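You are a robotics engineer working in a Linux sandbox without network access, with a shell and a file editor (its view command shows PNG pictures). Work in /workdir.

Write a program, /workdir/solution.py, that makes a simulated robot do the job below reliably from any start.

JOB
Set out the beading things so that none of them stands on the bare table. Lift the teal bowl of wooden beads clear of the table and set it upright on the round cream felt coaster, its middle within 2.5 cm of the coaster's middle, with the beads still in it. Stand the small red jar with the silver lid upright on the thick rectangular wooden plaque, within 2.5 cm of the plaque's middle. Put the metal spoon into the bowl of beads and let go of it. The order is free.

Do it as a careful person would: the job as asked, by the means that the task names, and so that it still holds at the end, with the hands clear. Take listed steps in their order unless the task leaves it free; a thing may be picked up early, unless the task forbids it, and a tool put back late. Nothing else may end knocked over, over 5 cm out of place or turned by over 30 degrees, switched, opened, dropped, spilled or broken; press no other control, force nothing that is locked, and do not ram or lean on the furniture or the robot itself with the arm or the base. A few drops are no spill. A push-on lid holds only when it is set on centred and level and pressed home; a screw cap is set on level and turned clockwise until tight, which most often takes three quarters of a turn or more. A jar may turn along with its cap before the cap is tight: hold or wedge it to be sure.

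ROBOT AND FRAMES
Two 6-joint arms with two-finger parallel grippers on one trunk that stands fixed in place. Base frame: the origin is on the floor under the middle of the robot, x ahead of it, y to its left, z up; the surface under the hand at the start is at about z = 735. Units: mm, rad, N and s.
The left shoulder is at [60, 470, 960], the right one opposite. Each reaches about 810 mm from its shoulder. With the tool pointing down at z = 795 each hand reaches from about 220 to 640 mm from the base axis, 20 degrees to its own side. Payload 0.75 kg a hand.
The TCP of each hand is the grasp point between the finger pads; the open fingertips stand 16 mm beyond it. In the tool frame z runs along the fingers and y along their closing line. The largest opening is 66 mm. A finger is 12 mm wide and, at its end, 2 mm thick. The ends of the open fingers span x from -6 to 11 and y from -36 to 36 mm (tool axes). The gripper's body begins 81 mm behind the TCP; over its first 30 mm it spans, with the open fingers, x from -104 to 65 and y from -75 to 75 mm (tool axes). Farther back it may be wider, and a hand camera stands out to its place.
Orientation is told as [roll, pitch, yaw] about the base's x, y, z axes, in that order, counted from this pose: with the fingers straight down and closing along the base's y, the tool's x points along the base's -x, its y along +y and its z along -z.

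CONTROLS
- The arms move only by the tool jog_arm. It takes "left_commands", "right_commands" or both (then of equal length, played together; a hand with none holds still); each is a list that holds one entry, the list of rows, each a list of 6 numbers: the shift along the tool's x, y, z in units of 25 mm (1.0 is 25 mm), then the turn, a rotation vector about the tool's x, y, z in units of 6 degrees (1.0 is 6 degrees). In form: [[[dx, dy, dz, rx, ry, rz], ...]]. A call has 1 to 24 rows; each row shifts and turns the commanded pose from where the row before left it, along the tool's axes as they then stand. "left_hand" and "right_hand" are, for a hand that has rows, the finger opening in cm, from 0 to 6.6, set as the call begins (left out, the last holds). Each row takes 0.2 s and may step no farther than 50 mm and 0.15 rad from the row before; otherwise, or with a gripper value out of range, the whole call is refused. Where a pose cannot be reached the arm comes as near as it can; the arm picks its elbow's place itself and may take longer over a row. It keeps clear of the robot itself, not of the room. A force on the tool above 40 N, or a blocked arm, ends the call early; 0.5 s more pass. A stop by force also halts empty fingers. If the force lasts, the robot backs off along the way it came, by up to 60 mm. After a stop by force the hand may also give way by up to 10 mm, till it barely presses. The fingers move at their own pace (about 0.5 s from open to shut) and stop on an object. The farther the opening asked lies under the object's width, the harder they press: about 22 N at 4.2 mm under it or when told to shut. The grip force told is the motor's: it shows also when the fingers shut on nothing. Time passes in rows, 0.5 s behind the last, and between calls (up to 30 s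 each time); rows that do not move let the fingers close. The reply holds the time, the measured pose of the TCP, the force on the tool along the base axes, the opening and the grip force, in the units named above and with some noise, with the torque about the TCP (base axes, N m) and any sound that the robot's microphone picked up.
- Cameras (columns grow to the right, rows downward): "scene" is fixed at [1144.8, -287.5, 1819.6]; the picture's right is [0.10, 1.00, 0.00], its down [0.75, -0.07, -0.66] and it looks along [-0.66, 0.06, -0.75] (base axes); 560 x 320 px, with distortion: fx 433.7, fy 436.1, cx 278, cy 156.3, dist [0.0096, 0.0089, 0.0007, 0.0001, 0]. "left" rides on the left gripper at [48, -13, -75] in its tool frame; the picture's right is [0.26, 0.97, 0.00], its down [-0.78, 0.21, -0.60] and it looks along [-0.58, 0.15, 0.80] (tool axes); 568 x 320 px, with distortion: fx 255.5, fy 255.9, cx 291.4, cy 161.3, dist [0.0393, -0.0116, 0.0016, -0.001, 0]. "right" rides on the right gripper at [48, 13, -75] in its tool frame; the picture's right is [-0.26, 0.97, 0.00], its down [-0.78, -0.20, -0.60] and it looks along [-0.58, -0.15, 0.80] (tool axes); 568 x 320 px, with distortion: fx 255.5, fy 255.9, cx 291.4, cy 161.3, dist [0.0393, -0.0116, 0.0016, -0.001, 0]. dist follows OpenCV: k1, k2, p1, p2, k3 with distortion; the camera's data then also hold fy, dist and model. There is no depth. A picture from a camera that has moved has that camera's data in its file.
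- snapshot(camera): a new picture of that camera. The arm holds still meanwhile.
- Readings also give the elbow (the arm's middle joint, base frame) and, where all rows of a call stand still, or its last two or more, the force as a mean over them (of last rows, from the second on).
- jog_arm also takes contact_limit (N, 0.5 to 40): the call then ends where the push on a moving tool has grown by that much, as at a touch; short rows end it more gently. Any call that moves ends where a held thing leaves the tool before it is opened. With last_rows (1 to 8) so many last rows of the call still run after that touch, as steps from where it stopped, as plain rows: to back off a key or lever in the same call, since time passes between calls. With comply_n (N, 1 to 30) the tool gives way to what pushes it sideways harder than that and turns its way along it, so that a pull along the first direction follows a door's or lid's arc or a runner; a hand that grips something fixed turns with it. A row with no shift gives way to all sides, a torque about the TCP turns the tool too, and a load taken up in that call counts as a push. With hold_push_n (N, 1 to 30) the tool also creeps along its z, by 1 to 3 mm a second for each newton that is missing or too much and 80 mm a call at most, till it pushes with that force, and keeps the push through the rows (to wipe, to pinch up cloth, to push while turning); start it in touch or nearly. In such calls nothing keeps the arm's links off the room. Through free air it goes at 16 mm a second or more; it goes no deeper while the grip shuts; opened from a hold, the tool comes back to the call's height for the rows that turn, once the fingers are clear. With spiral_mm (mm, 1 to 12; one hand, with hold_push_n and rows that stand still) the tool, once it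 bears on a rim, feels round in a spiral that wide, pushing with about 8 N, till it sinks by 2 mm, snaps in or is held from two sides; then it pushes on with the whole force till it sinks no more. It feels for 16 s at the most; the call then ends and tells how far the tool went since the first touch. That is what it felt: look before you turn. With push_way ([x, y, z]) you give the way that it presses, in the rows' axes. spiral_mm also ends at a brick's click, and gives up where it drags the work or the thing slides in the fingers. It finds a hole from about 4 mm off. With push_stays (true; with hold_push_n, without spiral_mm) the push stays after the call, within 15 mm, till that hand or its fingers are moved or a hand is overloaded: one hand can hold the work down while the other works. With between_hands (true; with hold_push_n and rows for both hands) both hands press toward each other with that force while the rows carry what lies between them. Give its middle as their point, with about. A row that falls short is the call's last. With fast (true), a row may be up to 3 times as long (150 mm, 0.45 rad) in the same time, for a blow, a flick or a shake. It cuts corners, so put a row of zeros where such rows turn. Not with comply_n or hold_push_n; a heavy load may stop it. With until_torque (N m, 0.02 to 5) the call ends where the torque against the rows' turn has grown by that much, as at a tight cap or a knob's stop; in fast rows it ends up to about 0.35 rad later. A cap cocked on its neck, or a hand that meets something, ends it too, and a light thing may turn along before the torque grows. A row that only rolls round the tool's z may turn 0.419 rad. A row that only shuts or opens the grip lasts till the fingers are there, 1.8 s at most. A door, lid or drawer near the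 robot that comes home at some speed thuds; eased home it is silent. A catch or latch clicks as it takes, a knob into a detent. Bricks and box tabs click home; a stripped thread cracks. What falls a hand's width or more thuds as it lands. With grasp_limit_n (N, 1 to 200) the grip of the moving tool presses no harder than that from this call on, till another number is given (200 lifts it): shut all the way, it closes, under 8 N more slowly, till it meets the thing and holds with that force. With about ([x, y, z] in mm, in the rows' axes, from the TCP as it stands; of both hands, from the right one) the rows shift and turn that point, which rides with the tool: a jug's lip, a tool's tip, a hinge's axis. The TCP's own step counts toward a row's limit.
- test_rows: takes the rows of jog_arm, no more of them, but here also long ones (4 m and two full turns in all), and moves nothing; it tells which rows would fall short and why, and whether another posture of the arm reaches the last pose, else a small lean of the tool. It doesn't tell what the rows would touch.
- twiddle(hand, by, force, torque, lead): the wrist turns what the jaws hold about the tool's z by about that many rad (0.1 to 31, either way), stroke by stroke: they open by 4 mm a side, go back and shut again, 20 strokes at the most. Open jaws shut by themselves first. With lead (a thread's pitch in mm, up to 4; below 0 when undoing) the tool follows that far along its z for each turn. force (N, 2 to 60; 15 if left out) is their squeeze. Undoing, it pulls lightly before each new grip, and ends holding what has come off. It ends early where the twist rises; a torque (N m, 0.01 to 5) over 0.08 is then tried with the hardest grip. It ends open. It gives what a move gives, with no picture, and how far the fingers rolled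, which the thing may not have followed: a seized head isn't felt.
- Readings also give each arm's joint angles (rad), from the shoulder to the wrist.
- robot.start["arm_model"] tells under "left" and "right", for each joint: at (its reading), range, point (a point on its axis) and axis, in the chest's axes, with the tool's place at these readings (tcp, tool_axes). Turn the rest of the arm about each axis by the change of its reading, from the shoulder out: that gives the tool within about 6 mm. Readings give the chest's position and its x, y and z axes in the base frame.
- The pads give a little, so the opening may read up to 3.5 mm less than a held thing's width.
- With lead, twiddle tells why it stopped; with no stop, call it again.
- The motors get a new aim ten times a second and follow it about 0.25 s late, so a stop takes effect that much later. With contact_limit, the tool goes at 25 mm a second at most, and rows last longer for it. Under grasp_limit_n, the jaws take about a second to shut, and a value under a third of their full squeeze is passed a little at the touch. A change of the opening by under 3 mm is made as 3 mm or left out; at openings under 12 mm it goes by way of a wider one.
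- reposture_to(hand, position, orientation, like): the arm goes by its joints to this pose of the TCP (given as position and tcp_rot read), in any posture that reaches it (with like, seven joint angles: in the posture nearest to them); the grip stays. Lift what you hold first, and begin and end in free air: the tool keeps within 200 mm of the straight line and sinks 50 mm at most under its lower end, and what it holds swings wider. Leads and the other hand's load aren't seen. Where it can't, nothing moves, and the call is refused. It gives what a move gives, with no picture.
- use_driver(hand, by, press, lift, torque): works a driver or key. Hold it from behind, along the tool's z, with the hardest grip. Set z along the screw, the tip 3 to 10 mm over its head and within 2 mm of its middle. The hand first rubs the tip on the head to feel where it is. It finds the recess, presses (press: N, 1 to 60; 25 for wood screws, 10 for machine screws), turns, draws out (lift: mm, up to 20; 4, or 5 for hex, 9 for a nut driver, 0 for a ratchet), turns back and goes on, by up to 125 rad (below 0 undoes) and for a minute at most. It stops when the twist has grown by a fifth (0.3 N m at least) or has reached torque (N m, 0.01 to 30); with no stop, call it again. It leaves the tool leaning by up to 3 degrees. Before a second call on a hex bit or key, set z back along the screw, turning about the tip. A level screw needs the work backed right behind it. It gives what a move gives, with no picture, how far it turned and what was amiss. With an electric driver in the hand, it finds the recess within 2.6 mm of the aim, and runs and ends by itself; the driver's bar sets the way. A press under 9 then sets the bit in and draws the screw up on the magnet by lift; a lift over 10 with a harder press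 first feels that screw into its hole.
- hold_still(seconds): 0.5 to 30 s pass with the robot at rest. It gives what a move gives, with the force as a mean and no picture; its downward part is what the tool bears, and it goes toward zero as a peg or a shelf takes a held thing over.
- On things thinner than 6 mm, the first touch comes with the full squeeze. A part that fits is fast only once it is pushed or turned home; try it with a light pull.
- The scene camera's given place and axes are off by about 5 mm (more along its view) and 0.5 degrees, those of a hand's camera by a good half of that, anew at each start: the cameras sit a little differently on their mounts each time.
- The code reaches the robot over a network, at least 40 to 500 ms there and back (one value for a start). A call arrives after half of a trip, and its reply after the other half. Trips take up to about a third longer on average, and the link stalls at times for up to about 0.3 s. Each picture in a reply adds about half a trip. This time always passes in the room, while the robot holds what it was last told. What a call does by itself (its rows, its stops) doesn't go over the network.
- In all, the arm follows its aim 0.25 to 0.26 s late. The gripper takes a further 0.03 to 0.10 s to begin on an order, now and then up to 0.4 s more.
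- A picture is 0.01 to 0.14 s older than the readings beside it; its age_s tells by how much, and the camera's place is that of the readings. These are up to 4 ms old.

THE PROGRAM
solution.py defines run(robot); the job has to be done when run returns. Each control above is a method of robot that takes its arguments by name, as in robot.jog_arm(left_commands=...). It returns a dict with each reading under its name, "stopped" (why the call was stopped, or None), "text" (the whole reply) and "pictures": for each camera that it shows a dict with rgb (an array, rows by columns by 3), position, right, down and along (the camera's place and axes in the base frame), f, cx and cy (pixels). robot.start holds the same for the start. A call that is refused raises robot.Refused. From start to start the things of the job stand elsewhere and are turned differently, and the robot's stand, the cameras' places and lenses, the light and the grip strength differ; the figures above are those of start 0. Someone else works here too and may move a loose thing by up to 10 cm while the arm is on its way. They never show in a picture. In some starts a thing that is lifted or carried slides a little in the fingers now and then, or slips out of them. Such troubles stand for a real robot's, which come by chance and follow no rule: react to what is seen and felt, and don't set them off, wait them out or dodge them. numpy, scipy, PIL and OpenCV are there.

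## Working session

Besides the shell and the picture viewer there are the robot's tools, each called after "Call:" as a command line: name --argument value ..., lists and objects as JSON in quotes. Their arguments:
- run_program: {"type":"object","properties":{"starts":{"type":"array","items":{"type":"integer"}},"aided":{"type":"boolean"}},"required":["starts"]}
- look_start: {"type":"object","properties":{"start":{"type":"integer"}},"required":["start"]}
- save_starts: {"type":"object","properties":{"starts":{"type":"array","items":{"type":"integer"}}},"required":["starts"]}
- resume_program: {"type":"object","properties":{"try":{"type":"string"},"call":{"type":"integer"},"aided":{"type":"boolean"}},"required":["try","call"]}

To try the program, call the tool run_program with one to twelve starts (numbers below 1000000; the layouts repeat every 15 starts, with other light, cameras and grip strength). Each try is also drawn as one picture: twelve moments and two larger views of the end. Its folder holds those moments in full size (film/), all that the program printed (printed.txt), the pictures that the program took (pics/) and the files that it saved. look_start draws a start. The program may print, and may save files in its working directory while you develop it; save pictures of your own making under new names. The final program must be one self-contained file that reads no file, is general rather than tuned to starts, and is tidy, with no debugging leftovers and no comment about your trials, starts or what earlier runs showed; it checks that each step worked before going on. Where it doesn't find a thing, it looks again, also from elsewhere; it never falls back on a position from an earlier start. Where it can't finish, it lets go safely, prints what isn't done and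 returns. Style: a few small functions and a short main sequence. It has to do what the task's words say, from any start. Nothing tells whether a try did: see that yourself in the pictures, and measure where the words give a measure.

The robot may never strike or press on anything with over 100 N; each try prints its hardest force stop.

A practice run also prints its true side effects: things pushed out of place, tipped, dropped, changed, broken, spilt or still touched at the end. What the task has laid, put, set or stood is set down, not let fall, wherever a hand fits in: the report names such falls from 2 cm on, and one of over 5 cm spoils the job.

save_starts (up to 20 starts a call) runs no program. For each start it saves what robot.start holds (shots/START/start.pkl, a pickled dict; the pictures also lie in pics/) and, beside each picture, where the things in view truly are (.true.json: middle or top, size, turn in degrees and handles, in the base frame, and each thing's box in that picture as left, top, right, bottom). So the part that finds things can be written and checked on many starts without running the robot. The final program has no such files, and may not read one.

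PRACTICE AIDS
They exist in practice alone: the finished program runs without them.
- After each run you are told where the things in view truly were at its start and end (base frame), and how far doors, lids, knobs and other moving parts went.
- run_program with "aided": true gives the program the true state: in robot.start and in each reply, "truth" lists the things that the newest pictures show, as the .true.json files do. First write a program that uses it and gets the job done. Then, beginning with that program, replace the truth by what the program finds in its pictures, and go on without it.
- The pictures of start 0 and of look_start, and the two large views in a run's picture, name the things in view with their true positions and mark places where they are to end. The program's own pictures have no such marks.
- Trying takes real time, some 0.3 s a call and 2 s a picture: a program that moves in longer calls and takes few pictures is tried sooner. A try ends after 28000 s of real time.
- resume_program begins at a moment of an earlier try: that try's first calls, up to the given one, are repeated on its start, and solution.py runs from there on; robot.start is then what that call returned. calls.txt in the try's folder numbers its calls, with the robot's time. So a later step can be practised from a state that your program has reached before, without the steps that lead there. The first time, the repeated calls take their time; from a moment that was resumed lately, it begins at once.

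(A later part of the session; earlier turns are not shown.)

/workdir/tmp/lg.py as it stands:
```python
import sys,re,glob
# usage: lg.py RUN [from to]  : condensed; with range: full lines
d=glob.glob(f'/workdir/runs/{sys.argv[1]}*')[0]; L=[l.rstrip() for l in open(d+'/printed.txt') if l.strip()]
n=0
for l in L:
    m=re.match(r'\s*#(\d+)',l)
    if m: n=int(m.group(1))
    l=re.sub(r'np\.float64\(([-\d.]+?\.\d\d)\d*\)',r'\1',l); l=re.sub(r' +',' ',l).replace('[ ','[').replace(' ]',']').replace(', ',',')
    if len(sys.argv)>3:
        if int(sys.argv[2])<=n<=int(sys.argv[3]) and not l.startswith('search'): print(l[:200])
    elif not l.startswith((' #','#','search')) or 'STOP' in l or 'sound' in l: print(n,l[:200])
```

Call:
run_program --starts '[3,5,8,14,49,58]' --aided true

```text
start 3: the program ran to its end; ended at 957 s after 650 calls; force stops 0; side effects: none; picture: runs/013_start3/film.png
truly, at the start (base frame, mm): wood bead bowl middle [340.0, 50.0, 763.0], turned -146.0 degrees; wool coaster middle [312.0, -185.0, 741.0], turned -180.0 degrees; bead jar middle [419.0, -302.0, 768.0], turned 38.0 degrees; wooden plaque middle [583.0, -27.0, 743.0], turned 16.0 degrees; bead spoon middle [530.0, 110.0, 742.0], turned 148.0 degrees; black caddy cup middle [587.0, 297.0, 827.0], turned -90.0 degrees; felt pen middle [585.0, 382.0, 860.0], turned -90.0 degrees; black caddy cup middle [693.0, 268.0, 827.0], turned -90.0 degrees; turning tool caddy basket middle [654.0, 335.0, 804.0], turned to -0.0 degrees (shut 0.0, open 360.0)
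truly, at the end (base frame, mm): wood bead bowl middle [323.0, -189.0, 775.0], turned -38.0 degrees; wool coaster middle [313.0, -185.0, 741.0], turned 180.0 degrees; bead jar middle [581.0, -34.0, 784.0], turned 131.0 degrees; wooden plaque middle [583.0, -27.0, 743.0], turned 16.0 degrees; bead spoon middle [310.0, -212.0, 792.0], turned 59.0 degrees; felt pen middle [585.0, 382.0, 860.0], turned -90.0 degrees; felt pen middle [595.0, 434.0, 860.0], turned -91.0 degrees; black caddy cup middle [616.0, 403.0, 827.0], turned -90.0 degrees; black caddy cup middle [587.0, 297.0, 827.0], turned -90.0 degrees; turning tool caddy basket middle [654.0, 335.0, 804.0], turned to -0.0 degrees (shut 0.0, open 360.0)
truly, parts that move: turning tool caddy basket turns from 0 (shut) to 360 (open) degrees: -0 at the start, -0 to -0 on the way, -0 at the end
6 [331.1, -448.2, 1071.2] [  2 -26  20] F [12.4, -0.6, 7.9] w 65.6 0.0  
#645 snap scene {'bowl': (323, -189, 775, 0), 'coaster': (313, -185, 741, 0), 'jar': (581, -34, 784, 0), 'plaque': (583, -27, 743, 0), 'spoon': (310, -212, 792, 23)}
search plaque [588.83  -9.65 735.     0.31] 1.0  err [ 5.8 17.3] z 0.0 tyaw 16.0
search jar [585.62 -19.1  751.    -0.19] 0.65  err [ 4.6 14.9] z 0.0 tyaw 131.0
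search bowl [ 326.51 -175.36  747.      0.02] 0.88  err [ 3.5 13.6] z 0.0 tyaw -38.0
search coaster [ 200.34 -237.74  735.      0.22] 0.22  err [-112.7  -52.7] z 0.0 tyaw 180.0
  #646 r t943.5 n16 [377.2, -307.6, 1007.7] [ -8   3 102] F [-10.7, -6.7, -4.9] w 65.6 0.1  
  #647 r t947.6 n16 [349.4, -129.2, 902.3] [  21    8 -178] F [-10.5, -17.1, -2.0] w 65.6 0.1  
#648 snap right 
peek [ 2.81 10.43 -4.6   1.15] 1.18 
  #649 r t952.7 n16 [382.8, -300.2, 998.3] [ -7   5 103] F [13.1, 9.4, 3.5] w 65.6 0.1  
  #650 r t956.9 n16 [335.8, -442.9, 1066.5] [  0 -24  21] F [11.5, 1.5, 5.4] w 65.6 0.1

start 5: the program ran to its end; ended at 294 s after 224 calls; force stops 0; side effects: none; picture: runs/013_start5/film.png
truly, at the start (base frame, mm): wood bead bowl middle [285.0, -38.0, 763.0], turned 135.0 degrees; wool coaster middle [395.0, -351.0, 741.0], turned 103.0 degrees; bead jar middle [278.0, -415.0, 768.0], turned 141.0 degrees; wooden plaque middle [537.0, -281.0, 743.0], turned 17.0 degrees; bead spoon middle [527.0, 30.0, 742.0], turned -85.0 degrees; black caddy cup middle [537.0, 197.0, 827.0], turned -90.0 degrees; felt pen middle [535.0, 282.0, 860.0], turned -90.0 degrees; black caddy cup middle [643.0, 168.0, 827.0], turned -90.0 degrees; felt pen middle [587.0, 272.0, 860.0], turned -91.0 degrees; turning tool caddy basket middle [604.0, 235.0, 804.0], turned to -0.0 degrees (shut 0.0, open 360.0); felt pen middle [544.0, 334.0, 860.0], turned -91.0 degrees; felt pen middle [641.0, 253.0, 860.0], turned -90.0 degrees; black caddy cup middle [566.0, 303.0, 827.0], turned -90.0 degrees; felt pen middle [596.0, 324.0, 860.0], turned -90.0 degrees; felt pen middle [693.0, 244.0, 860.0], turned -91.0 degrees; felt pen middle [651.0, 305.0,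 860.0], turned -91.0 degrees
truly, at the end (base frame, mm): wood bead bowl middle [394.0, -349.0, 775.0], turned 48.0 degrees; wool coaster middle [395.0, -351.0, 741.0], turned 103.0 degrees; bead jar middle [531.0, -268.0, 784.0], turned 49.0 degrees; wooden plaque middle [537.0, -281.0, 743.0], turned 17.0 degrees; bead spoon middle [552.0, 30.0, 742.0], turned -110.0 degrees; felt pen middle [544.0, 334.0, 860.0], turned -91.0 degrees; felt pen middle [535.0, 282.0, 860.0], turned -90.0 degrees; felt pen middle [596.0, 324.0, 860.0], turned -90.0 degrees; black caddy cup middle [566.0, 303.0, 827.0], turned -90.0 degrees; felt pen middle [587.0, 272.0, 860.0], turned -91.0 degrees; felt pen middle [651.0, 305.0, 860.0], turned -91.0 degrees; black caddy cup middle [537.0, 197.0, 827.0], turned -90.0 degrees; felt pen middle [641.0, 253.0, 860.0], turned -90.0 degrees; turning tool caddy basket middle [604.0, 235.0, 804.0], turned to -0.0 degrees (shut 0.0, open 360.0)
truly, parts that move: turning tool caddy basket turns from 0 (shut) to 360 (open) degrees: -0 at the start, -0 to -0 on the way, -0 at the end
 t276.5 n4 [531.5, 10.4, 850.4] [ 28  25 -76] F [6.5, 5.8, -6.9] w 66.0 0.1  
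  #219 r t280.4 n16 [488.1, -266.4, 988.6] [ 30 -11 -35] F [14.0, 6.6, -1.0] w 66.0 0.1  
  #220 r t284.4 n16 [330.0, -448.9, 1077.4] [  2 -27  19] F [10.1, 1.5, 4.2] w 66.0 0.0  
#221 snap scene {'bowl': (394, -349, 775, 0), 'coaster': (395, -351, 741, 0), 'jar': (531, -268, 784, 0), 'plaque': (537, -281, 743, 0), 'spoon': (552, 30, 742, 13)}
search plaque [ 531.92 -280.34  735.      0.29] 0.99  err [-5.1  0.7] z 0.0 tyaw 17.0
search jar [ 524.85 -268.31  751.      0.05] 0.64  err [-6.2 -0.3] z 0.0 tyaw 49.0
search bowl [ 392.09 -347.33  747.      0.17] 1.15  err [-1.9  1.7] z 0.0 tyaw 48.0
search coaster [ 474.15 -234.8   735.     -0.2 ] 0.16  err [ 79.2 116.2] z 0.0 tyaw 103.0
  #222 r t289.4 n16 [395.1, -398.7, 901.9] [20 13 20] F [-13.2, -0.8, -0.9] w 66.0 0.1  
#223 snap right 
peek [-5.21 18.58 -2.2   4.71] 0.99 
  #224 r t293.9 n16 [332.8, -443.4, 1067.2] [  1 -24  20] F [9.8, 1.0, 7.7] w 66.0 0.1

start 8: the program ran to its end; ended at 229 s after 177 calls; force stops 0; side effects: none; picture: runs/013_start8/film.png
truly, at the start (base frame, mm): wood bead bowl middle [360.0, 30.0, 763.0], turned 81.0 degrees; wool coaster middle [312.0, -117.0, 741.0], turned 96.0 degrees; bead jar middle [396.0, -288.0, 768.0], turned -141.0 degrees; wooden plaque middle [538.0, -143.0, 743.0], turned 122.0 degrees; bead spoon middle [523.0, 67.0, 742.0], turned 156.0 degrees; black caddy cup middle [587.0, 247.0, 827.0], turned -90.0 degrees; black caddy cup middle [693.0, 218.0, 827.0], turned -90.0 degrees; turning tool caddy basket middle [654.0, 285.0, 804.0], turned to -0.0 degrees (shut 0.0, open 360.0)
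truly, at the end (base frame, mm): wood bead bowl middle [309.0, -130.0, 775.0], turned 96.0 degrees; wool coaster middle [312.0, -117.0, 741.0], turned 96.0 degrees; bead jar middle [536.0, -141.0, 784.0], turned -82.0 degrees; wooden plaque middle [538.0, -143.0, 743.0], turned 122.0 degrees; bead spoon middle [523.0, 67.0, 742.0], turned 156.0 degrees; felt pen middle [594.0, 384.0, 860.0], turned -91.0 degrees; felt pen middle [585.0, 332.0, 860.0], turned -90.0 degrees; felt pen middle [646.0, 374.0, 860.0], turned -90.0 degrees; black caddy cup middle [616.0, 353.0, 827.0], turned -90.0 degrees; black caddy cup middle [587.0, 247.0, 827.0], turned -90.0 degrees
truly, parts that move: turning tool caddy basket turns from 0 (shut) to 360 (open) degrees: -0 at the start, -0 to -0 on the way, -0 at the end
-109.4] z 0.0 tyaw 96.0
search spoon [647.53  17.37 735.     0.78] 0.26  err [124.5 -49.6] z 0.0 tyaw 156.0
plan spoon left 1025.3 [13.26  5.8  13.02] [-24.    27.     0.   157.51 105.  ] None off [0. 0. 0. 0.] 
Trying again: the spoon is out of reach
#177 snap scene {'bowl': (309, -130, 775, 0), 'coaster': (312, -117, 741, 0), 'jar': (536, -141, 784, 0), 'plaque': (538, -143, 743, 0), 'spoon': (523, 67, 742, 0)}
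search plaque [ 545.98 -148.84  735.      2.14] 0.96  err [ 8.  -5.8] z 0.0 tyaw 122.0
search jar [ 541.   -149.32  751.      0.23] 0.78  err [ 5.  -8.3] z 0.0 tyaw -82.0
search bowl [ 312.4  -138.    747.     -0.17] 1.04  err [ 3.4 -8. ] z 0.0 tyaw 96.0
search coaster [314.8  -82.13 735.    -0.85] 0.19  err [ 2.8 34.9] z 0.0 tyaw 96.0
search spoon [624.37   6.24 735.     0.23] 0.28  err [101.4 -60.8] z 0.0 tyaw 156.0
plan spoon left 1021.4 [13.26  5.8  13.02] [-24.    27.     0.   157.51 105.  ] None off [0. 0. 0. 0.] 
Trying again: the spoon is out of reach
Not done: spoon

start 14: the program ran to its end; ended at 351 s after 300 calls; force stops 0; side effects: none; picture: runs/013_start14/film.png
truly, at the start (base frame, mm): wood bead bowl middle [264.0, 133.0, 763.0], turned -110.0 degrees; wool coaster middle [342.0, -192.0, 741.0], turned 86.0 degrees; bead jar middle [377.0, -299.0, 768.0], turned 57.0 degrees; wooden plaque middle [585.0, -165.0, 743.0], turned -115.0 degrees; bead spoon middle [593.0, -9.0, 742.0], turned 139.0 degrees; black caddy cup middle [537.0, 297.0, 827.0], turned -90.0 degrees; felt pen middle [535.0, 382.0, 860.0], turned -90.0 degrees; black caddy cup middle [643.0, 268.0, 827.0], turned -90.0 degrees; felt pen middle [587.0, 373.0, 860.0], turned -90.0 degrees; turning tool caddy basket middle [604.0, 336.0, 804.0], turned to -0.0 degrees (shut 0.0, open 360.0); felt pen middle [641.0, 353.0, 860.0], turned -90.0 degrees; felt pen middle [544.0, 434.0, 860.0], turned -90.0 degrees; black caddy cup middle [565.0, 403.0, 827.0], turned -90.0 degrees
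truly, at the end (base frame, mm): wood bead bowl middle [345.0, -198.0, 775.0], turned -111.0 degrees; wool coaster middle [342.0, -192.0, 741.0], turned 86.0 degrees; bead jar middle [591.0, -170.0, 784.0], turned 42.0 degrees; wooden plaque middle [585.0, -165.0, 743.0], turned -115.0 degrees; bead spoon middle [330.0, -219.0, 792.0], turned 66.0 degrees; felt pen middle [544.0, 434.0, 860.0], turned -90.0 degrees; felt pen middle [535.0, 382.0, 860.0], turned -90.0 degrees; felt pen middle [596.0, 424.0, 860.0], turned -90.0 degrees; felt pen middle [587.0, 373.0, 860.0], turned -90.0 degrees; black caddy cup middle [565.0, 403.0, 827.0], turned -90.0 degrees; black caddy cup middle [537.0, 297.0, 827.0], turned -90.0 degrees; felt pen middle [651.0, 405.0, 860.0], turned -90.0 degrees; felt pen middle [641.0, 353.0, 860.0], turned -90.0 degrees; turning tool caddy basket middle [604.0, 336.0, 804.0], turned to -0.0 degrees (shut 0.0, open 360.0); black caddy cup middle [672.0, 374.0, 827.0], turned -90.0 degrees; chipboard picture postcard middle [580.0, -560.0, 736.0], turned -90.0 degrees
truly, parts that move: turning tool caddy basket turns from 0 (shut) to 360 (open) degrees: -0 at the start, -0 to -0 on the way, -0 at the end
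9 n16 [327.4, -447.7, 1074.8] [  1 -26  20] F [8.7, 0.6, 6.3] w 66.0 0.1  
#295 snap scene {'bowl': (345, -198, 775, 0), 'coaster': (342, -192, 741, 0), 'jar': (591, -170, 784, 0), 'plaque': (585, -165, 743, 0), 'spoon': (330, -219, 792, 23)}
search plaque [ 583.48 -166.29  735.      1.13] 1.1  err [-1.5 -1.3] z 0.0 tyaw -115.0
search jar [ 588.14 -175.66  751.      0.43] 0.55  err [-2.9 -5.7] z 0.0 tyaw 42.0
search bowl [ 347.84 -200.71  747.     -0.04] 0.9  err [ 2.8 -2.7] z 0.0 tyaw -111.0
search coaster [ 207.63 -286.88  735.     -0.01] 0.22  err [-134.4  -94.9] z 0.0 tyaw 86.0
  #296 r t339.0 n16 [341.4, -319.5, 1008.9] [-7 -8 34] F [-7.4, -6.8, -4.1] w 66.0 0.0  
  #297 r t342.8 n16 [297.4, -181.3, 899.6] [-21   6  42] F [-7.0, -11.6, -0.1] w 66.0 0.0  
#298 snap right 
peek [ 5.86 -1.1  -2.46  1.01] 1.38 
  #299 r t347.1 n16 [347.2, -314.0, 1000.2] [-7 -6 34] F [9.7, 7.9, 3.0] w 66.0 0.1  
  #300 r t351.1 n16 [330.7, -443.4, 1069.2] [  0 -24  20] F [9.4, 0.1, 5.7] w 66.0 0.2

start 49: the program ran to its end; ended at 530 s after 396 calls; force stops 0; side effects: none; picture: runs/013_start49/film.png
truly, at the start (base frame, mm): wood bead bowl middle [298.0, -53.0, 763.0], turned 6.0 degrees; wool coaster middle [305.0, -221.0, 741.0], turned -180.0 degrees; bead jar middle [387.0, -343.0, 768.0], turned 24.0 degrees; wooden plaque middle [587.0, -216.0, 743.0], turned -100.0 degrees; bead spoon middle [560.0, 134.0, 742.0], turned -131.0 degrees; black caddy cup middle [537.0, 297.0, 827.0], turned -90.0 degrees
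truly, at the end (base frame, mm): wood bead bowl middle [300.0, -232.0, 775.0], turned 19.0 degrees; wool coaster middle [304.0, -221.0, 741.0], turned -180.0 degrees; bead jar middle [588.0, -219.0, 784.0], turned -25.0 degrees; wooden plaque middle [587.0, -216.0, 743.0], turned -100.0 degrees; bead spoon middle [498.0, 13.0, 742.0], turned 176.0 degrees; felt pen middle [544.0, 434.0, 860.0], turned -90.0 degrees; felt pen middle [535.0, 382.0, 860.0], turned -90.0 degrees; felt pen middle [587.0, 373.0, 860.0], turned -90.0 degrees; felt pen middle [596.0, 424.0, 860.0], turned -90.0 degrees; black caddy cup middle [565.0, 403.0, 827.0], turned -90.0 degrees; black caddy cup middle [537.0, 297.0, 827.0], turned -90.0 degrees; felt pen middle [651.0, 405.0, 860.0], turned -90.0 degrees; felt pen middle [641.0, 353.0, 860.0], turned -90.0 degrees; turning tool caddy basket middle [604.0, 336.0, 804.0], turned to -0.0 degrees (shut 0.0, open 360.0); chipboard picture postcard middle [580.0, -560.0, 736.0], turned -90.0 degrees; felt pen middle [703.0, 396.0, 860.0], turned -90.0 degrees
truly, parts that move: turning tool caddy basket turns from 0 (shut) to 360 (open) degrees: -0 at the start, -0 to -0 on the way, -0 at the end
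.2] z 0.0 tyaw -180.0
search spoon [485.01  36.08 735.     3.01] 0.93  err [-13.   23.1] z 3.0 tyaw 176.0
plan spoon right 1013.5 [13.26  3.93 13.7 ] [-16.   27.    0.  174.2 300. ] None off [0. 0. 0. 0.] 
Trying again: the spoon is out of reach
#396 snap scene {'bowl': (300, -232, 775, 0), 'coaster': (304, -221, 741, 0), 'jar': (588, -219, 784, 0), 'plaque': (587, -216, 743, 0), 'spoon': (498, 13, 742, 13)}
search plaque [ 577.88 -215.47  735.      1.39] 0.88  err [-9.1  0.5] z 0.0 tyaw -100.0
search jar [ 583.01 -199.42  751.      0.17] 0.81  err [-5.  19.6] z 0.0 tyaw -25.0
search bowl [ 290.52 -219.94  747.      0.05] 0.88  err [-9.5 12.1] z 0.0 tyaw 19.0
search coaster [ 210.37 -105.42  735.     -0.26] 0.12  err [-93.6 115.6] z 0.0 tyaw -180.0
search spoon [486.61  35.59 735.     3.01] 0.94  err [-11.4  22.6] z 3.0 tyaw 176.0
plan spoon right 1015.0 [15.4   5.26 11.83] [-24.   36.    0.  174.2 270. ] None off [0. 0. 0. 0.] 
Trying again: the spoon is out of reach
Not done: spoon

start 58: the program ran to its end; ended at 652 s after 329 calls; force stops 0; side effects: none; picture: runs/013_start58/film.png
truly, at the start (base frame, mm): wood bead bowl middle [270.0, 333.0, 763.0], turned 178.0 degrees; wool coaster middle [294.0, -43.0, 741.0], turned -136.0 degrees; bead jar middle [446.0, -135.0, 768.0], turned 64.0 degrees; wooden plaque middle [505.0, 13.0, 743.0], turned 100.0 degrees; bead spoon middle [522.0, 288.0, 742.0], turned -99.0 degrees; black caddy cup middle [537.0, 497.0, 827.0], turned -90.0 degrees; felt pen middle [535.0, 582.0, 860.0], turned -90.0 degrees; black caddy cup middle [643.0, 468.0, 827.0], turned -90.0 degrees; felt pen middle [587.0, 573.0, 860.0], turned -90.0 degrees; turning tool caddy basket middle [604.0, 536.0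, 804.0], turned to -0.0 degrees (shut 0.0, open 360.0); felt pen middle [641.0, 553.0, 860.0], turned -90.0 degrees; felt pen middle [544.0, 634.0, 860.0], turned -90.0 degrees; black caddy cup middle [565.0, 603.0, 827.0], turned -90.0 degrees; felt pen middle [596.0, 624.0, 860.0], turned -90.0 degrees; felt pen middle [693.0, 544.0, 860.0], turned -90.0 degrees; felt pen middle [651.0, 605.0, 860.0], turned -90.0 degrees
truly, at the end (base frame, mm): wood bead bowl middle [292.0, -45.0, 775.0], turned -33.0 degrees; wool coaster middle [294.0, -44.0, 741.0], turned -136.0 degrees; bead jar middle [503.0, 13.0, 784.0], turned 17.0 degrees; wooden plaque middle [505.0, 13.0, 743.0], turned 100.0 degrees; bead spoon middle [279.0, -74.0, 791.0], turned 47.0 degrees; felt pen middle [535.0, 582.0, 860.0], turned -90.0 degrees; black caddy cup middle [537.0, 497.0, 827.0], turned -90.0 degrees; felt pen middle [544.0, 634.0, 860.0], turned -90.0 degrees; felt pen middle [587.0, 573.0, 860.0], turned -90.0 degrees; black caddy cup middle [565.0, 603.0, 827.0], turned -90.0 degrees; felt pen middle [596.0, 624.0, 860.0], turned -90.0 degrees; felt pen middle [641.0, 553.0, 860.0], turned -90.0 degrees; chipboard postcard middle [520.0, -520.0, 736.0], turned -90.0 degrees; turning tool caddy basket middle [604.0, 536.0, 804.0], turned to -0.0 degrees (shut 0.0, open 360.0); black caddy cup middle [643.0, 468.0, 827.0], turned -90.0 degrees; felt pen middle [651.0, 605.0, 860.0], turned -90.0 degrees
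truly, parts that move: turning tool caddy basket turns from 0 (shut) to 360 (open) degrees: -0 at the start, -0 to -0 on the way, -0 at the end
23 snap right 
search spoon [ 678.56 -320.55  734.9     4.82] 0.69  err [ 399.6 -246.6] z -14.1 tyaw 47.0
  #324 r t637.2 n16 [363.2, -317.1, 1085.2] [ 6 -8 14] F [12.7, 6.4, 6.0] w 65.9 0.1  
  #325 r t641.3 n16 [331.4, -443.7, 1067.3] [  0 -24  20] F [11.1, 1.9, 6.4] w 65.9 0.1  
Trying again: the spoon or the bowl is not to be seen
#326 snap scene {'bowl': (292, -45, 775, 0), 'coaster': (294, -44, 741, 0), 'jar': (503, 13, 784, 0), 'plaque': (505, 13, 743, 0), 'spoon': (279, -74, 791, 34)}
search plaque [498.04  17.59 735.     1.75] 0.98  err [-7.   4.6] z 0.0 tyaw 100.0
search jar [496.85  16.06 751.     0.2 ] 0.73  err [-6.2  3.1] z 0.0 tyaw 17.0
search bowl [285.   -42.33 747.     0.25] 1.01  err [-7.   2.7] z 0.0 tyaw -33.0
search coaster None 0.0 
  #327 r t646.8 n16 [336.5, -71.0, 902.9] [19  7 92] F [-13.6, -18.1, -2.5] w 65.9 0.0  
#328 snap right 
peek [13.25 -2.59 -3.16  0.83] 1.19 
  #329 r t651.7 n16 [335.4, -443.1, 1064.3] [  1 -24  21] F [11.7, 0.3, 5.1] w 65.9 0.2
```

```bash
cd /workdir; python tmp/sm.py 013 | cut -c1-420 | awk '!seen[$0]++' | head -70
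```

```text
013_start3 calls 650 Fmax 33 jar 7 bowl 11 spoon 26 
  jar/r6 pl:1.05[0,5] 
  jar/r6 ja:0.92[5,10] ja:none <<15 Trying again: the jar is not where it should be>> 
  jar/r6 pl:1.1[0,4] 
  jar/r6 ja:0.91[3,16] ja:0.78[-1,15] grasp+0 put+14 ja:0.89[3,11] 
  bowl/r0 co:0.82[8,-4] 
  bowl/r1 bo:1.08[-5,15] bo:0.95[-9,16] grasp-3 put-9 bo:0.97[-2,17] 
  bowl/r2* bo:1.05[5,14] bo:0.93[2,12] grasp-0 put+1 bo:0.94[2,-5] 
  bowl/r1 co:0.83[10,-5] 
  bowl/r1 bo:0.95[6,12] bo:0.78[2,12] grasp-0 put-4 bo:0.95[-2,16] 
  bowl/r2* bo:1.09[6,6] bo:0.96[6,7] grasp+2 put+1 bo:0.96[3,-1] 
  bowl/r0 co:0.79[3,-1] 
  bowl/r0 bo:1.05[-1,-2] bo:0.94[0,-5] grasp-0 put-6 bo:0.96[0,-2] 
  spoon/l5* sp:1.29[6,-2] sp:1.27[6,0] grasp+2 put+5 sp:1.11[-8,-2] 
  spoon/r2 bo:0.96[-1,13] 
  spoon/r2 sp:1.45[1,24] sp:1.37[-3,24] grasp+1 put-3 peek:1.18
013_start5 calls 224 Fmax 28 jar 14 bowl 2 spoon 411 
  jar/r2 pl:1.02[-8,-5] 
  jar/r2 ja:0.87[-4,14] ja:none <<14 Trying again: the jar is not where it should be>> 
  jar/r2 pl:1.03[-7,1] 
  jar/r1 ja:0.81[8,7] ja:0.87[7,3] grasp+0 put-4 ja:0.73[-1,-7] 
  bowl/r0 co:0.86[9,2] 
  bowl/r1 bo:0.86[-1,-2] bo:0.86[1,1] grasp+1 put-4 bo:0.86[11,-1] 
  spoon/r12* sp:1.47[-5,0] sp:1.44[1,-6] grasp+7 <<198 Trying again: the spoon is not in the fingers>> peek:0.99
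013_start8 calls 177 Fmax 21 jar 3 bowl 13 spoon 291 
  jar/r1 pl:1.03[-5,-2] 
  jar/r1 ja:0.76[-9,-4] ja:0.89[-4,-5] grasp-0 put+0 ja:0.81[3,-3] 
  bowl/r0 co:0.88[1,-12] 
  bowl/r0 bo:0.9[1,-9] bo:0.85[6,-8] grasp-0 put-4 bo:0.91[4,-6] 
  spoon/l1021 <<166 Trying again: the spoon is out of reach>> 
  spoon/l1022 <<167 Trying again: the spoon is out of reach>> 
  spoon/l1022 <<168 Trying again: the spoon is out of reach>> 
  spoon/l1024 <<169 Trying again: the spoon is out of reach>> 
  spoon/l1025 <<170 Trying again: the spoon is out of reach>> 
  spoon/l1022 <<171 Trying again: the spoon is out of reach>> 
  spoon/l1022 <<172 Trying again: the spoon is out of reach>> 
  spoon/l1025 <<173 Trying again: the spoon is out of reach>> 
  spoon/l1028 <<174 Trying again: the spoon is out of reach>> 
  spoon/l1024 <<175 Trying again: the spoon is out of reach>> 
  spoon/l1025 <<176 Trying again: the spoon is out of reach>> 
  spoon/l1021 <<177 Trying again: the spoon is out of reach>> <<177 Not done: spoon>>
013_start14 calls 300 Fmax 35 jar 8 bowl 7 spoon 26 
  jar/r2 pl:1.09[10,1] 
  jar/r2 ja:0.86[8,0] ja:0.98[5,2] grasp+1 put+0 ja:0.77[8,2] 
  bowl/r1 co:0.82[3,-7] 
  bowl/r1 bo:0.98[6,3] bo:0.92[3,2] grasp+0 put-2 bo:0.93[2,-1] 
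  spoon/l19* sp:1.39[10,-13] sp:1.17[13,-8] grasp+9 put+11 sp:1.23[-6,-19] 
  spoon/r2 bo:0.93[2,1] 
  spoon/r2 sp:1.31[4,2] sp:1.3[1,0] grasp+0 put-4 peek:1.38
013_start49 calls 396 Fmax 30 jar 3 bowl 12 spoon 315 
  jar/r1 pl:1.12[0,2] 
  jar/r1 ja:0.86[0,1] ja:0.97[0,-1] grasp-2 put+39 ja:0.78[6,0] 
  jar/r3* ja:0.71[7,2] ja:0.75[5,0] grasp-1 put-4 ja:0.96[-4,-1] 
  jar/r1 pl:1.11[0,-1] 
  jar/r1 ja:0.97[6,2] ja:1.04[5,0] grasp+0 put+1 ja:0.8[5,0] 
  bowl/r0 co:0.79[7,-5] 
  bowl/r0 bo:0.99[5,2] bo:0.99[4,1] grasp-1 put+14 bo:0.83[5,1] 
  spoon/l4390 <<293 Trying again: the spoon is out of reach>> 
  spoon/l1017 <<294 Trying again: the spoon is out of reach>> 
  spoon/l1017 <<295 Trying again: the spoon is out of reach>> 
  spoon/l1022 <<296 Trying again: the spoon is out of reach>> 
  spoon/l12* sp:1.33[7,-1] sp:1.4[6,-2] grasp+7 put+8 sp:0.99[10,-8] 
  spoon/r9* <<390 Trying again: something has been moved>> 
  spoon/r1014 <<393 Trying again: the spoon is out of reach>> 
  spoon/r1014 <<394 Trying again: the spoon is out of reach>> 
  spoon/r1014 <<395 Trying again: the spoon is out of reach>> 
  spoon/r1015 <<396 Trying again: the spoon is out of reach>> <<396 Not done: spoon>>
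013_start58 calls 329 Fmax 31 jar 2 bowl 2 spoon 32 <<14 Trying again: the jar or the plaque is not to be seen>> 
  jar/r3 pl:1.14[2,-4] 
  jar/r3 ja:1.03[6,5] ja:0.97[5,1] grasp-0 put-4 ja:0.87[6,-5] 
```

```bash
cd /workdir; python tmp/lg.py 013_start3 | grep -v '^[0-9]* lower' | cut -c1-150 | sed -n 7,34p; python tmp/lg.py 013_start3 58 62 | cut -c1-150;  python tmp/lg.py 013_start49 36 52 | cut -c1-150; python tmp/lg.py 013_start58 | grep -E 'peek|put spoon|Trying'| cut -c1-150
```

```text
22 plan jar right 5.9 [10.61 0. 44.39] [0. -45. 0. 285. 45.] None off [0. 0. 0. 0.]
24 sight plaque [582.97 -22.79 741.08 0.3] 1.1 err [-0. 4.2] z 6.1 tyaw 16.0
24 plan jar right 6.0 [10.61 0. 44.39] [0. -45. 0. 315. 45.] None off [-0.35 6.21 0. 0.]
28 sight jar [333.73 -266.75 733.71 0.03] 0.91 err [2.7 16.2] z -1.3 tyaw 40.0
31 sight jar [329.73 -267.73 732.84 -0.01] 0.78 err [-1.3 15.3] z -2.2 tyaw 40.0
52 grasp jar [337.23 -275.23 779.39 0. -0.79 -0.79] [-0.33 -0.97 0.41 -0. -0. -0.]
81 put jar [590.47 -15.29 795.39 0. -0.79 0.79] [1.63 1.39 14.21 0. -0.02 -0.01]
96 sight jar [584.39 -22.91 755.78 -0.05] 0.89 err [3.4 11.1] z 4.8 tyaw 131.0
98 plan bowl right 0.5 [0. -64. 43.] [16. 0. 0. 0. 15.] None off [-0.35 6.21 0. 0.]
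101 sight coaster [320.46 -188.49 736.06 -0.02] 0.82 err [8.5 -3.5] z 1.1 tyaw -180.0
101 plan bowl right 0.7 [0. 64. 43.] [-16. 0. 0. 135. 30.] None off [10.16 1.83 0. 0.]
105 sight bowl [334.62 65.23 739.88 -0.04] 1.08 err [-5.4 15.2] z 4.9 tyaw -146.0
107 sight bowl [330.95 66.45 741.33 -0.28] 0.95 err [-9. 16.4] z 6.3 tyaw -146.0
138 grasp bowl [285.7 21.19 778. -0.28 0. 2.36] [-0.7 -1.59 -2.9 0.01 0. 0.]
168 put bowl [288.46 -133.06 790. -0.28 0. 0.52] [-0.06 1.26 -8.7 -0. -0.01 -0.]
184 sight bowl [318.12 -184.85 746.57 -0.02] 0.97 err [-1.9 17.1] z -0.4 tyaw 106.0
188 plan bowl right 2.2 [0. -64. 43.] [16. 0. 0. 135. 345.] [400. -300. 735. 0.] off [10.16 1.83 0. 0.]
192 sight bowl [325.02 -187.82 744.19 0.08] 1.05 err [5. 14.2] z -2.8 tyaw 106.0
194 sight bowl [322.5 -189.71 743.05 0.07] 0.93 err [2.5 12.3] z -3.9 tyaw 106.0
223 grasp bowl [367.75 -144.45 790. 0.28 0. 2.36] [-1.35 -2.15 -0.2 0.01 0. -0.]
248 put bowl [383.44 -361.82 778. 0.28 -0. -0.26] [1.16 -0.88 1.2 0.01 -0. -0.]
264 sight bowl [401.17 -299.81 735.55 -0.2] 0.94 err [2.2 -4.8] z 0.5 tyaw -41.0
267 plan bowl right 0.7 [0. -64. 43.] [16. 0. 0. 45. 45.] None off [10.16 1.83 0. 0.]
270 sight coaster [323.47 -190.43 734.65 0.17] 0.83 err [10.5 -5.4] z -0.3 tyaw 180.0
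270 plan bowl right 0.6 [0. 64. 43.] [-16. 0. 0. 0. 30.] None off [13.17 -0.12 0. 0.]
273 sight bowl [404.45 -282.84 733.42 -0.23] 0.95 err [5.5 12.2] z -1.6 tyaw -41.0
275 sight bowl [401.26 -282.93 733.22 -0.05] 0.78 err [2.3 12.1] z -1.8 tyaw -41.0
301 grasp bowl [401.26 -218.93 778. -0.28 0. -0.] [0.44 1.13 -0.1 0. -0. 0.]
 #58 r t118.3 n2 [589.6,-17.1,830.6] [0 -45 45] F [12.0,9.1,-9.7] w 44.2 30.1 HELD jar [32. -7. 1.] tilt 7
#59 snap scene {'bowl': (340,50,763,0),'coaster': (312,-185,741,0),'jar': (580,-38,808,7),'plaque': (583,-27,743,0),'spoon': (530,110,742,0)}
 #60 r t120.3 n1 [590.2,-17.6,831.7] [0 -45 45] F [0.7,-0.7,-7.0] w 44.2 29.8 HELD jar [31. -7. 1.] tilt 7
 #61 r t121.5 n1 [591.9,-16.7,834.8] [0 -45 45] F [-4.9,-3.3,-3.8] w 44.2 30.2 HELD jar [32. -7. 2.] tilt 7
 #62 r t122.6 n1 [592.9,-15.7,836.3] [0 -46 45] F [-1.6,-1.5,-2.9] w 44.2 29.5 HELD jar [32. -7. 1.] tilt 6
 #36 r t67.6 n1 [389.6,-346.5,783.1] [0 -15 -45] F [-2.7,-1.6,5.5] w 65.9 0.1
 #37 r t68.6 n1 [389.6,-347.4,780.0] [0 -15 -45] F [-1.3,0.8,6.0] w 65.9 0.1
 #38 r t69.6 n1 [389.2,-347.4,777.4] [0 -15 -45] F [-3.2,-0.5,6.3] w 65.9 0.1
 #39 r t70.5 n1 [388.9,-347.2,773.2] [0 -15 -45] F [-5.0,-1.3,5.1] w 65.9 0.1
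lower [16.8 13.3 11.2 7.6 4.5 1.9 -2.3] [6.1 5.5 6. 6.3 5.1] 6.0 21
grasp jar [389.69 -346.87 775.51 0. -0.26 -0.79] [-0.79 -0.33 -2.31 -0. 0.01 0.01]
 #40 r t72.3 n4 [388.9,-347.5,773.1] [0 -15 -45] F [-7.2,-5.0,6.2] w 47.8 33.3 HELD jar [6. -1. 4.] tilt 0
 #41 r t74.1 n5 [383.3,-350.5,814.6] [-2 -14 -44] F [-1.2,-0.4,-11.1] w 48.6 0.0
 #42 r t75.3 n2 [388.8,-347.6,826.9] [-1 -15 -45] F [-0.9,-0.3,-11.0] w 46.4 33.0 HELD jar [12. 1. 38.] tilt 24
 #43 r t79.3 n16 [592.7,-211.8,846.1] [0 -17 15] F [-19.0,-8.9,0.0] w 46.4 32.5 HELD jar [16. 1. 38.] tilt 25
 #44 r t80.4 n2 [591.9,-211.5,831.9] [0 -15 15] F [-19.1,-8.8,1.3] w 45.1 28.6 HELD jar [17. 0. 38.] tilt 24
#45 snap scene {'bowl': (298,-53,763,0),'coaster': (305,-221,741,0),'jar': (586,-213,791,24),'plaque': (587,-216,743,0),'spoon': (560,134,742,0)}
 #46 r t82.1 n1 [592.2,-211.2,831.6] [0 -15 15] F [-6.7,-2.2,5.0] w 45.1 29.0 HELD jar [17. -0. 38.] tilt 23
 #47 r t83.1 n1 [594.2,-210.7,831.4] [0 -16 15] F [5.1,2.7,7.8] w 45.1 29.3 HELD jar [18. -0. 37.] tilt 22
 #48 r t84.1 n1 [596.2,-210.7,831.2] [0 -16 15] F [15.6,8.1,9.5] w 45.1 28.4 HELD jar [18. -1. 36.] tilt 21
 #49 r t85.1 n1 [596.3,-210.8,831.2] [0 -16 15] F [10.3,4.8,9.2] w 45.1 28.5 HELD jar [19. -1. 36.] tilt 21
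 #50 r t86.0 n1 [595.0,-211.2,831.2] [0 -16 15] F [18.1,9.0,11.7] w 45.1 28.5 HELD jar [19. 0. 36.] tilt 21
 #51 r t87.0 n1 [594.5,-211.2,831.1] [0 -16 15] F [18.6,8.6,12.0] w 45.1 28.6 HELD jar [19. 0. 36.] tilt 21
 #52 r t88.0 n1 [592.8,-211.8,831.3] [0 -16 15] F [17.3,8.6,13.8] w 45.1 28.6 HELD jar [18. -1. 37.] tilt 22
14 Trying again: the jar or the plaque is not to be seen
240 put spoon [286.11 -61.38 796.47 0. 0.54 1.05] [-0.11 -0.32 -3.37 -0. 0.01 0.]
261 peek [-3.63 -4.41 -0.06 4.56] 0.7
271 Trying again: the spoon or the bowl is not to be seen
275 peek [1.29 -14.91 -0.43 1.2] 0.71
285 Trying again: the spoon or the bowl is not to be seen
288 peek [11.13 -8.33 -0.69 0.79] 0.94
297 Trying again: the spoon or the bowl is not to be seen
301 peek [1.25 -14.67 -0.58 1.19] 0.7
311 Trying again: the spoon or the bowl is not to be seen
315 peek [0.85 -15.64 -0.65 1.19] 0.7
325 Trying again: the spoon or the bowl is not to be seen
328 peek [13.25 -2.59 -3.16 0.83] 1.19
```

```bash
cd /workdir; python tmp/lg.py 013_start5 170 200 | cut -c1-150; grep -a -E 'search (caddy|spoon)' runs/013_start8/printed.txt | head -5 | cut -c1-150;  grep -a -E 'search (caddy|spoon)' runs/013_start49/printed.txt | head -5 | cut -c1-150; python tmp/lg.py 013_start49 | tail -22 | cut -c1-170
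```

```text
 #170 l t278.7 n16 [402.4,246.5,989.1] [21 -16 -103] F [12.9,-7.0,0.4] w 65.9 0.0
 #171 l t282.8 n16 [329.7,450.5,1068.1] [-3 -27 -19] F [11.7,-0.5,4.5] w 65.9 0.0
#172 snap scene {'bowl': (293,-44,775,0),'coaster': (294,-44,741,0),'jar': (503,13,784,0),'plaque': (505,13,743,0),'spoon': (522,288,742,0)}
plan spoon left 3.6 [8.5 0. 15.8] [0. 9. 0. 260.74 60.] None off [14.4 -11.67 0. 0.]
 #173 l t288.9 n16 [403.4,233.3,983.1] [-25 1 21] F [-11.3,6.9,-2.3] w 65.9 0.1
 #174 l t293.1 n16 [302.8,-50.8,853.2] [0 26 60] F [-11.6,18.6,0.4] w 65.9 0.0
#175 snap left
sight bowl [291.71 -51.69 753.87 -0.1] 0.75 err [-1.3 -7.7] z 6.9 tyaw -33.0
plan spoon left 4.2 [8.5 0. 15.8] [0. 9. 0. 260.74 60.] None off [8.14 -8.35 0. 0.]
 #176 l t299.7 n24 [450.3,104.7,858.0] [-5 -2 -20] F [15.1,-14.6,-3.5] w 65.9 0.0
 #177 l t305.4 n24 [525.5,291.0,853.1] [-1 14 -99] F [4.1,-2.4,-0.6] w 65.9 0.2
#178 snap scene {'bowl': (293,-44,775,0),'coaster': (294,-44,741,0),'jar': (503,13,784,0),'plaque': (505,13,743,0),'spoon': (522,288,742,0)}
#179 snap left
sight spoon [520.99 277.64 734.89 4.66] 1.45 err [-1. -10.4] z -0.1 tyaw -99.0
 #180 l t309.3 n4 [523.5,295.2,818.2] [1 16 -93] F [5.4,-2.0,5.6] w 65.9 0.0
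 #181 l t310.4 n1 [521.3,294.1,807.8] [0 16 -93] F [-2.4,1.8,3.4] w 65.9 0.0
#182 snap left
sight spoon [521.36 282.45 734.49 4.65] 1.45 err [-0.6 -5.6] z -0.5 tyaw -99.0
 #183 l t313.1 n4 [521.0,294.0,806.3] [0 16 -93] F [-7.6,3.9,3.4] w 29.9 0.1
 #184 l t314.4 n2 [518.6,273.9,800.4] [-1 10 -94] F [13.4,-6.2,0.8] w 29.9 0.0
 #185 l t315.5 n1 [518.5,275.2,800.0] [-1 9 -93] F [10.4,-6.8,-5.1] w 29.9 0.1
 #186 l t316.6 n1 [520.5,275.2,806.3] [0 9 -93] F [16.6,-7.8,-6.0] w 29.9 0.1
 #187 l t317.7 n1 [520.7,275.0,806.4] [0 9 -93] F [10.8,-5.1,-4.7] w 29.9 0.0
 #188 l t318.8 n1 [522.2,274.7,806.9] [0 9 -93] F [6.7,-2.9,-1.8] w 29.9 0.0
 #189 l t319.9 n1 [522.6,273.2,806.9] [1 9 -93] F [5.0,-2.0,-0.6] w 29.9 0.1
 #190 l t321.0 n1 [523.0,271.4,806.1] [1 9 -93] F [12.2,-6.3,0.4] w 29.9 0.0
 #191 l t322.1 n1 [522.8,271.4,806.0] [1 9 -94] F [-1.5,-0.5,0.6] w 29.9 0.0
 #192 l t323.2 n1 [522.5,271.7,805.9] [1 9 -93] F [-7.7,4.5,0.7] w 29.9 0.0
 #193 l t324.2 n1 [522.5,271.5,805.3] [1 9 -93] F [6.1,-2.8,3.2] w 29.9 0.1
 #194 l t325.4 n1 [521.6,272.8,802.3] [0 9 -93] F [-9.6,4.4,2.2] w 29.9 0.0
 #195 l t326.5 n1 [520.9,273.4,799.8] [0 9 -93] F [-3.9,1.2,5.2] w 29.9 0.0
 #196 l t327.6 n1 [521.7,273.2,797.7] [0 9 -93] F [-0.1,-1.3,5.3] w 29.9 0.0
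 #197 l t328.7 n1 [522.0,273.8,795.7] [0 9 -93] F [4.5,-3.5,4.6] w 29.9 0.0
 #198 l t329.9 n1 [520.9,274.6,791.5] [0 9 -93] F [-5.6,2.7,3.2] w 29.9 0.1
 #199 l t331.0 n1 [520.3,274.9,788.4] [0 9 -93] F [1.4,0.1,5.0] w 29.9 0.0
 #200 l t332.1 n1 [519.9,275.3,785.1] [0 9 -93] F [-2.4,0.0,4.9] w 29.9 0.1
search caddy [254.47  19.3  735.     0.1 ] 0.26  err [-399.5 -265.7] z 0.0 tyaw None
search caddy [ 237.92 -565.58  735.      0.  ] 0.29  err [-416.1 -850.6] z 0.0 tyaw None
search caddy [617.67 289.77 733.44   0.14] 0.61  err [-36.3   4.8] z -1.6 tyaw None
search spoon [ 668.13 -548.85  735.      3.3 ] 0.5  err [ 145.1 -615.9] z 0.0 tyaw 156.0
search spoon [550.01  99.62 734.64   2.75] 1.47  err [27.  32.6] z -0.4 tyaw 156.0
search caddy [534.09 257.67 735.     0.17] 0.51 
search caddy [593.81 366.15 735.     0.35] 0.82  err [-10.2  30.2] z 0.0 tyaw None
search spoon [550.1  157.98 735.     4.  ] 1.22  err [-9.9 24. ] z 0.0 tyaw -131.0
search spoon [555.53 142.78 735.     4.01] 1.19  err [-4.5  8.8] z 0.0 tyaw -131.0
search spoon [555.78 142.99 735.     4.  ] 1.2  err [-4.2  9. ] z 0.0 tyaw -131.0
295 Trying again: the spoon is out of reach
296 plan spoon left 1022.1 [15.4 -1.8 12.82] [8. 36. 0. 229.07 120.] None off [0. 0. 0. 0.]
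296 Trying again: the spoon is out of reach
297 plan spoon left 12.3 [15.4 -3.57 12.44] [16. 36. 0. 229.07 180.] [500. 0. 735. 0.] off [0. 0. 0. 0.]
301 sight spoon [566.62 133.27 733.03 3.94] 1.33 err [6.6 -0.7] z -2.0 tyaw -131.0
303 sight spoon [565.66 131.78 735.68 3.94] 1.4 err [5.7 -2.2] z 0.7 tyaw -131.0
334 lower [19. 11.8 8.2 4.5 4.6 4.6 4.6] [6.8 6.9 9.3 6.7 10.] 4.95 27
336 grasp spoon [552.35 123.24 747.44 0.28 0.63 -2.34] [1.95 -1.94 7.46 0.01 0.01 -0.]
362 lower [16.7 14.4 11.4 9.1 7.6 7.8 8.] [8.1 7.3 7.5 7.5 9.8] 6.8 22
362 put spoon [484.6 3.57 747.44 0.28 0.63 3.14] [1.8 -2.47 7.96 0.01 0.01 -0.]
383 sight spoon [508.51 5.55 730.97 3.12] 0.99 err [10.5 -7.5] z -1.0 tyaw 176.0
387 plan spoon right 8.8 [13.26 3.93 13.7] [-16. 27. 0. 178.53 300.] [400. -350. 735. 0.] off [0. 0. 0. 0.]
390 Trying again: something has been moved
393 plan spoon right 1013.5 [8.5 6.43 14.44] [-24. 9. 0. 174.2 15.] None off [0. 0. 0. 0.]
393 Trying again: the spoon is out of reach
394 plan spoon right 1013.7 [15.4 3.57 12.44] [-16. 36. 0. 174.2 285.] None off [0. 0. 0. 0.]
394 Trying again: the spoon is out of reach
395 plan spoon right 1013.5 [13.26 3.93 13.7] [-16. 27. 0. 174.2 300.] None off [0. 0. 0. 0.]
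395 Trying again: the spoon is out of reach
396 plan spoon right 1015.0 [15.4 5.26 11.83] [-24. 36. 0. 174.2 270.] None off [0. 0. 0. 0.]
396 Trying again: the spoon is out of reach
396 Not done: spoon
```

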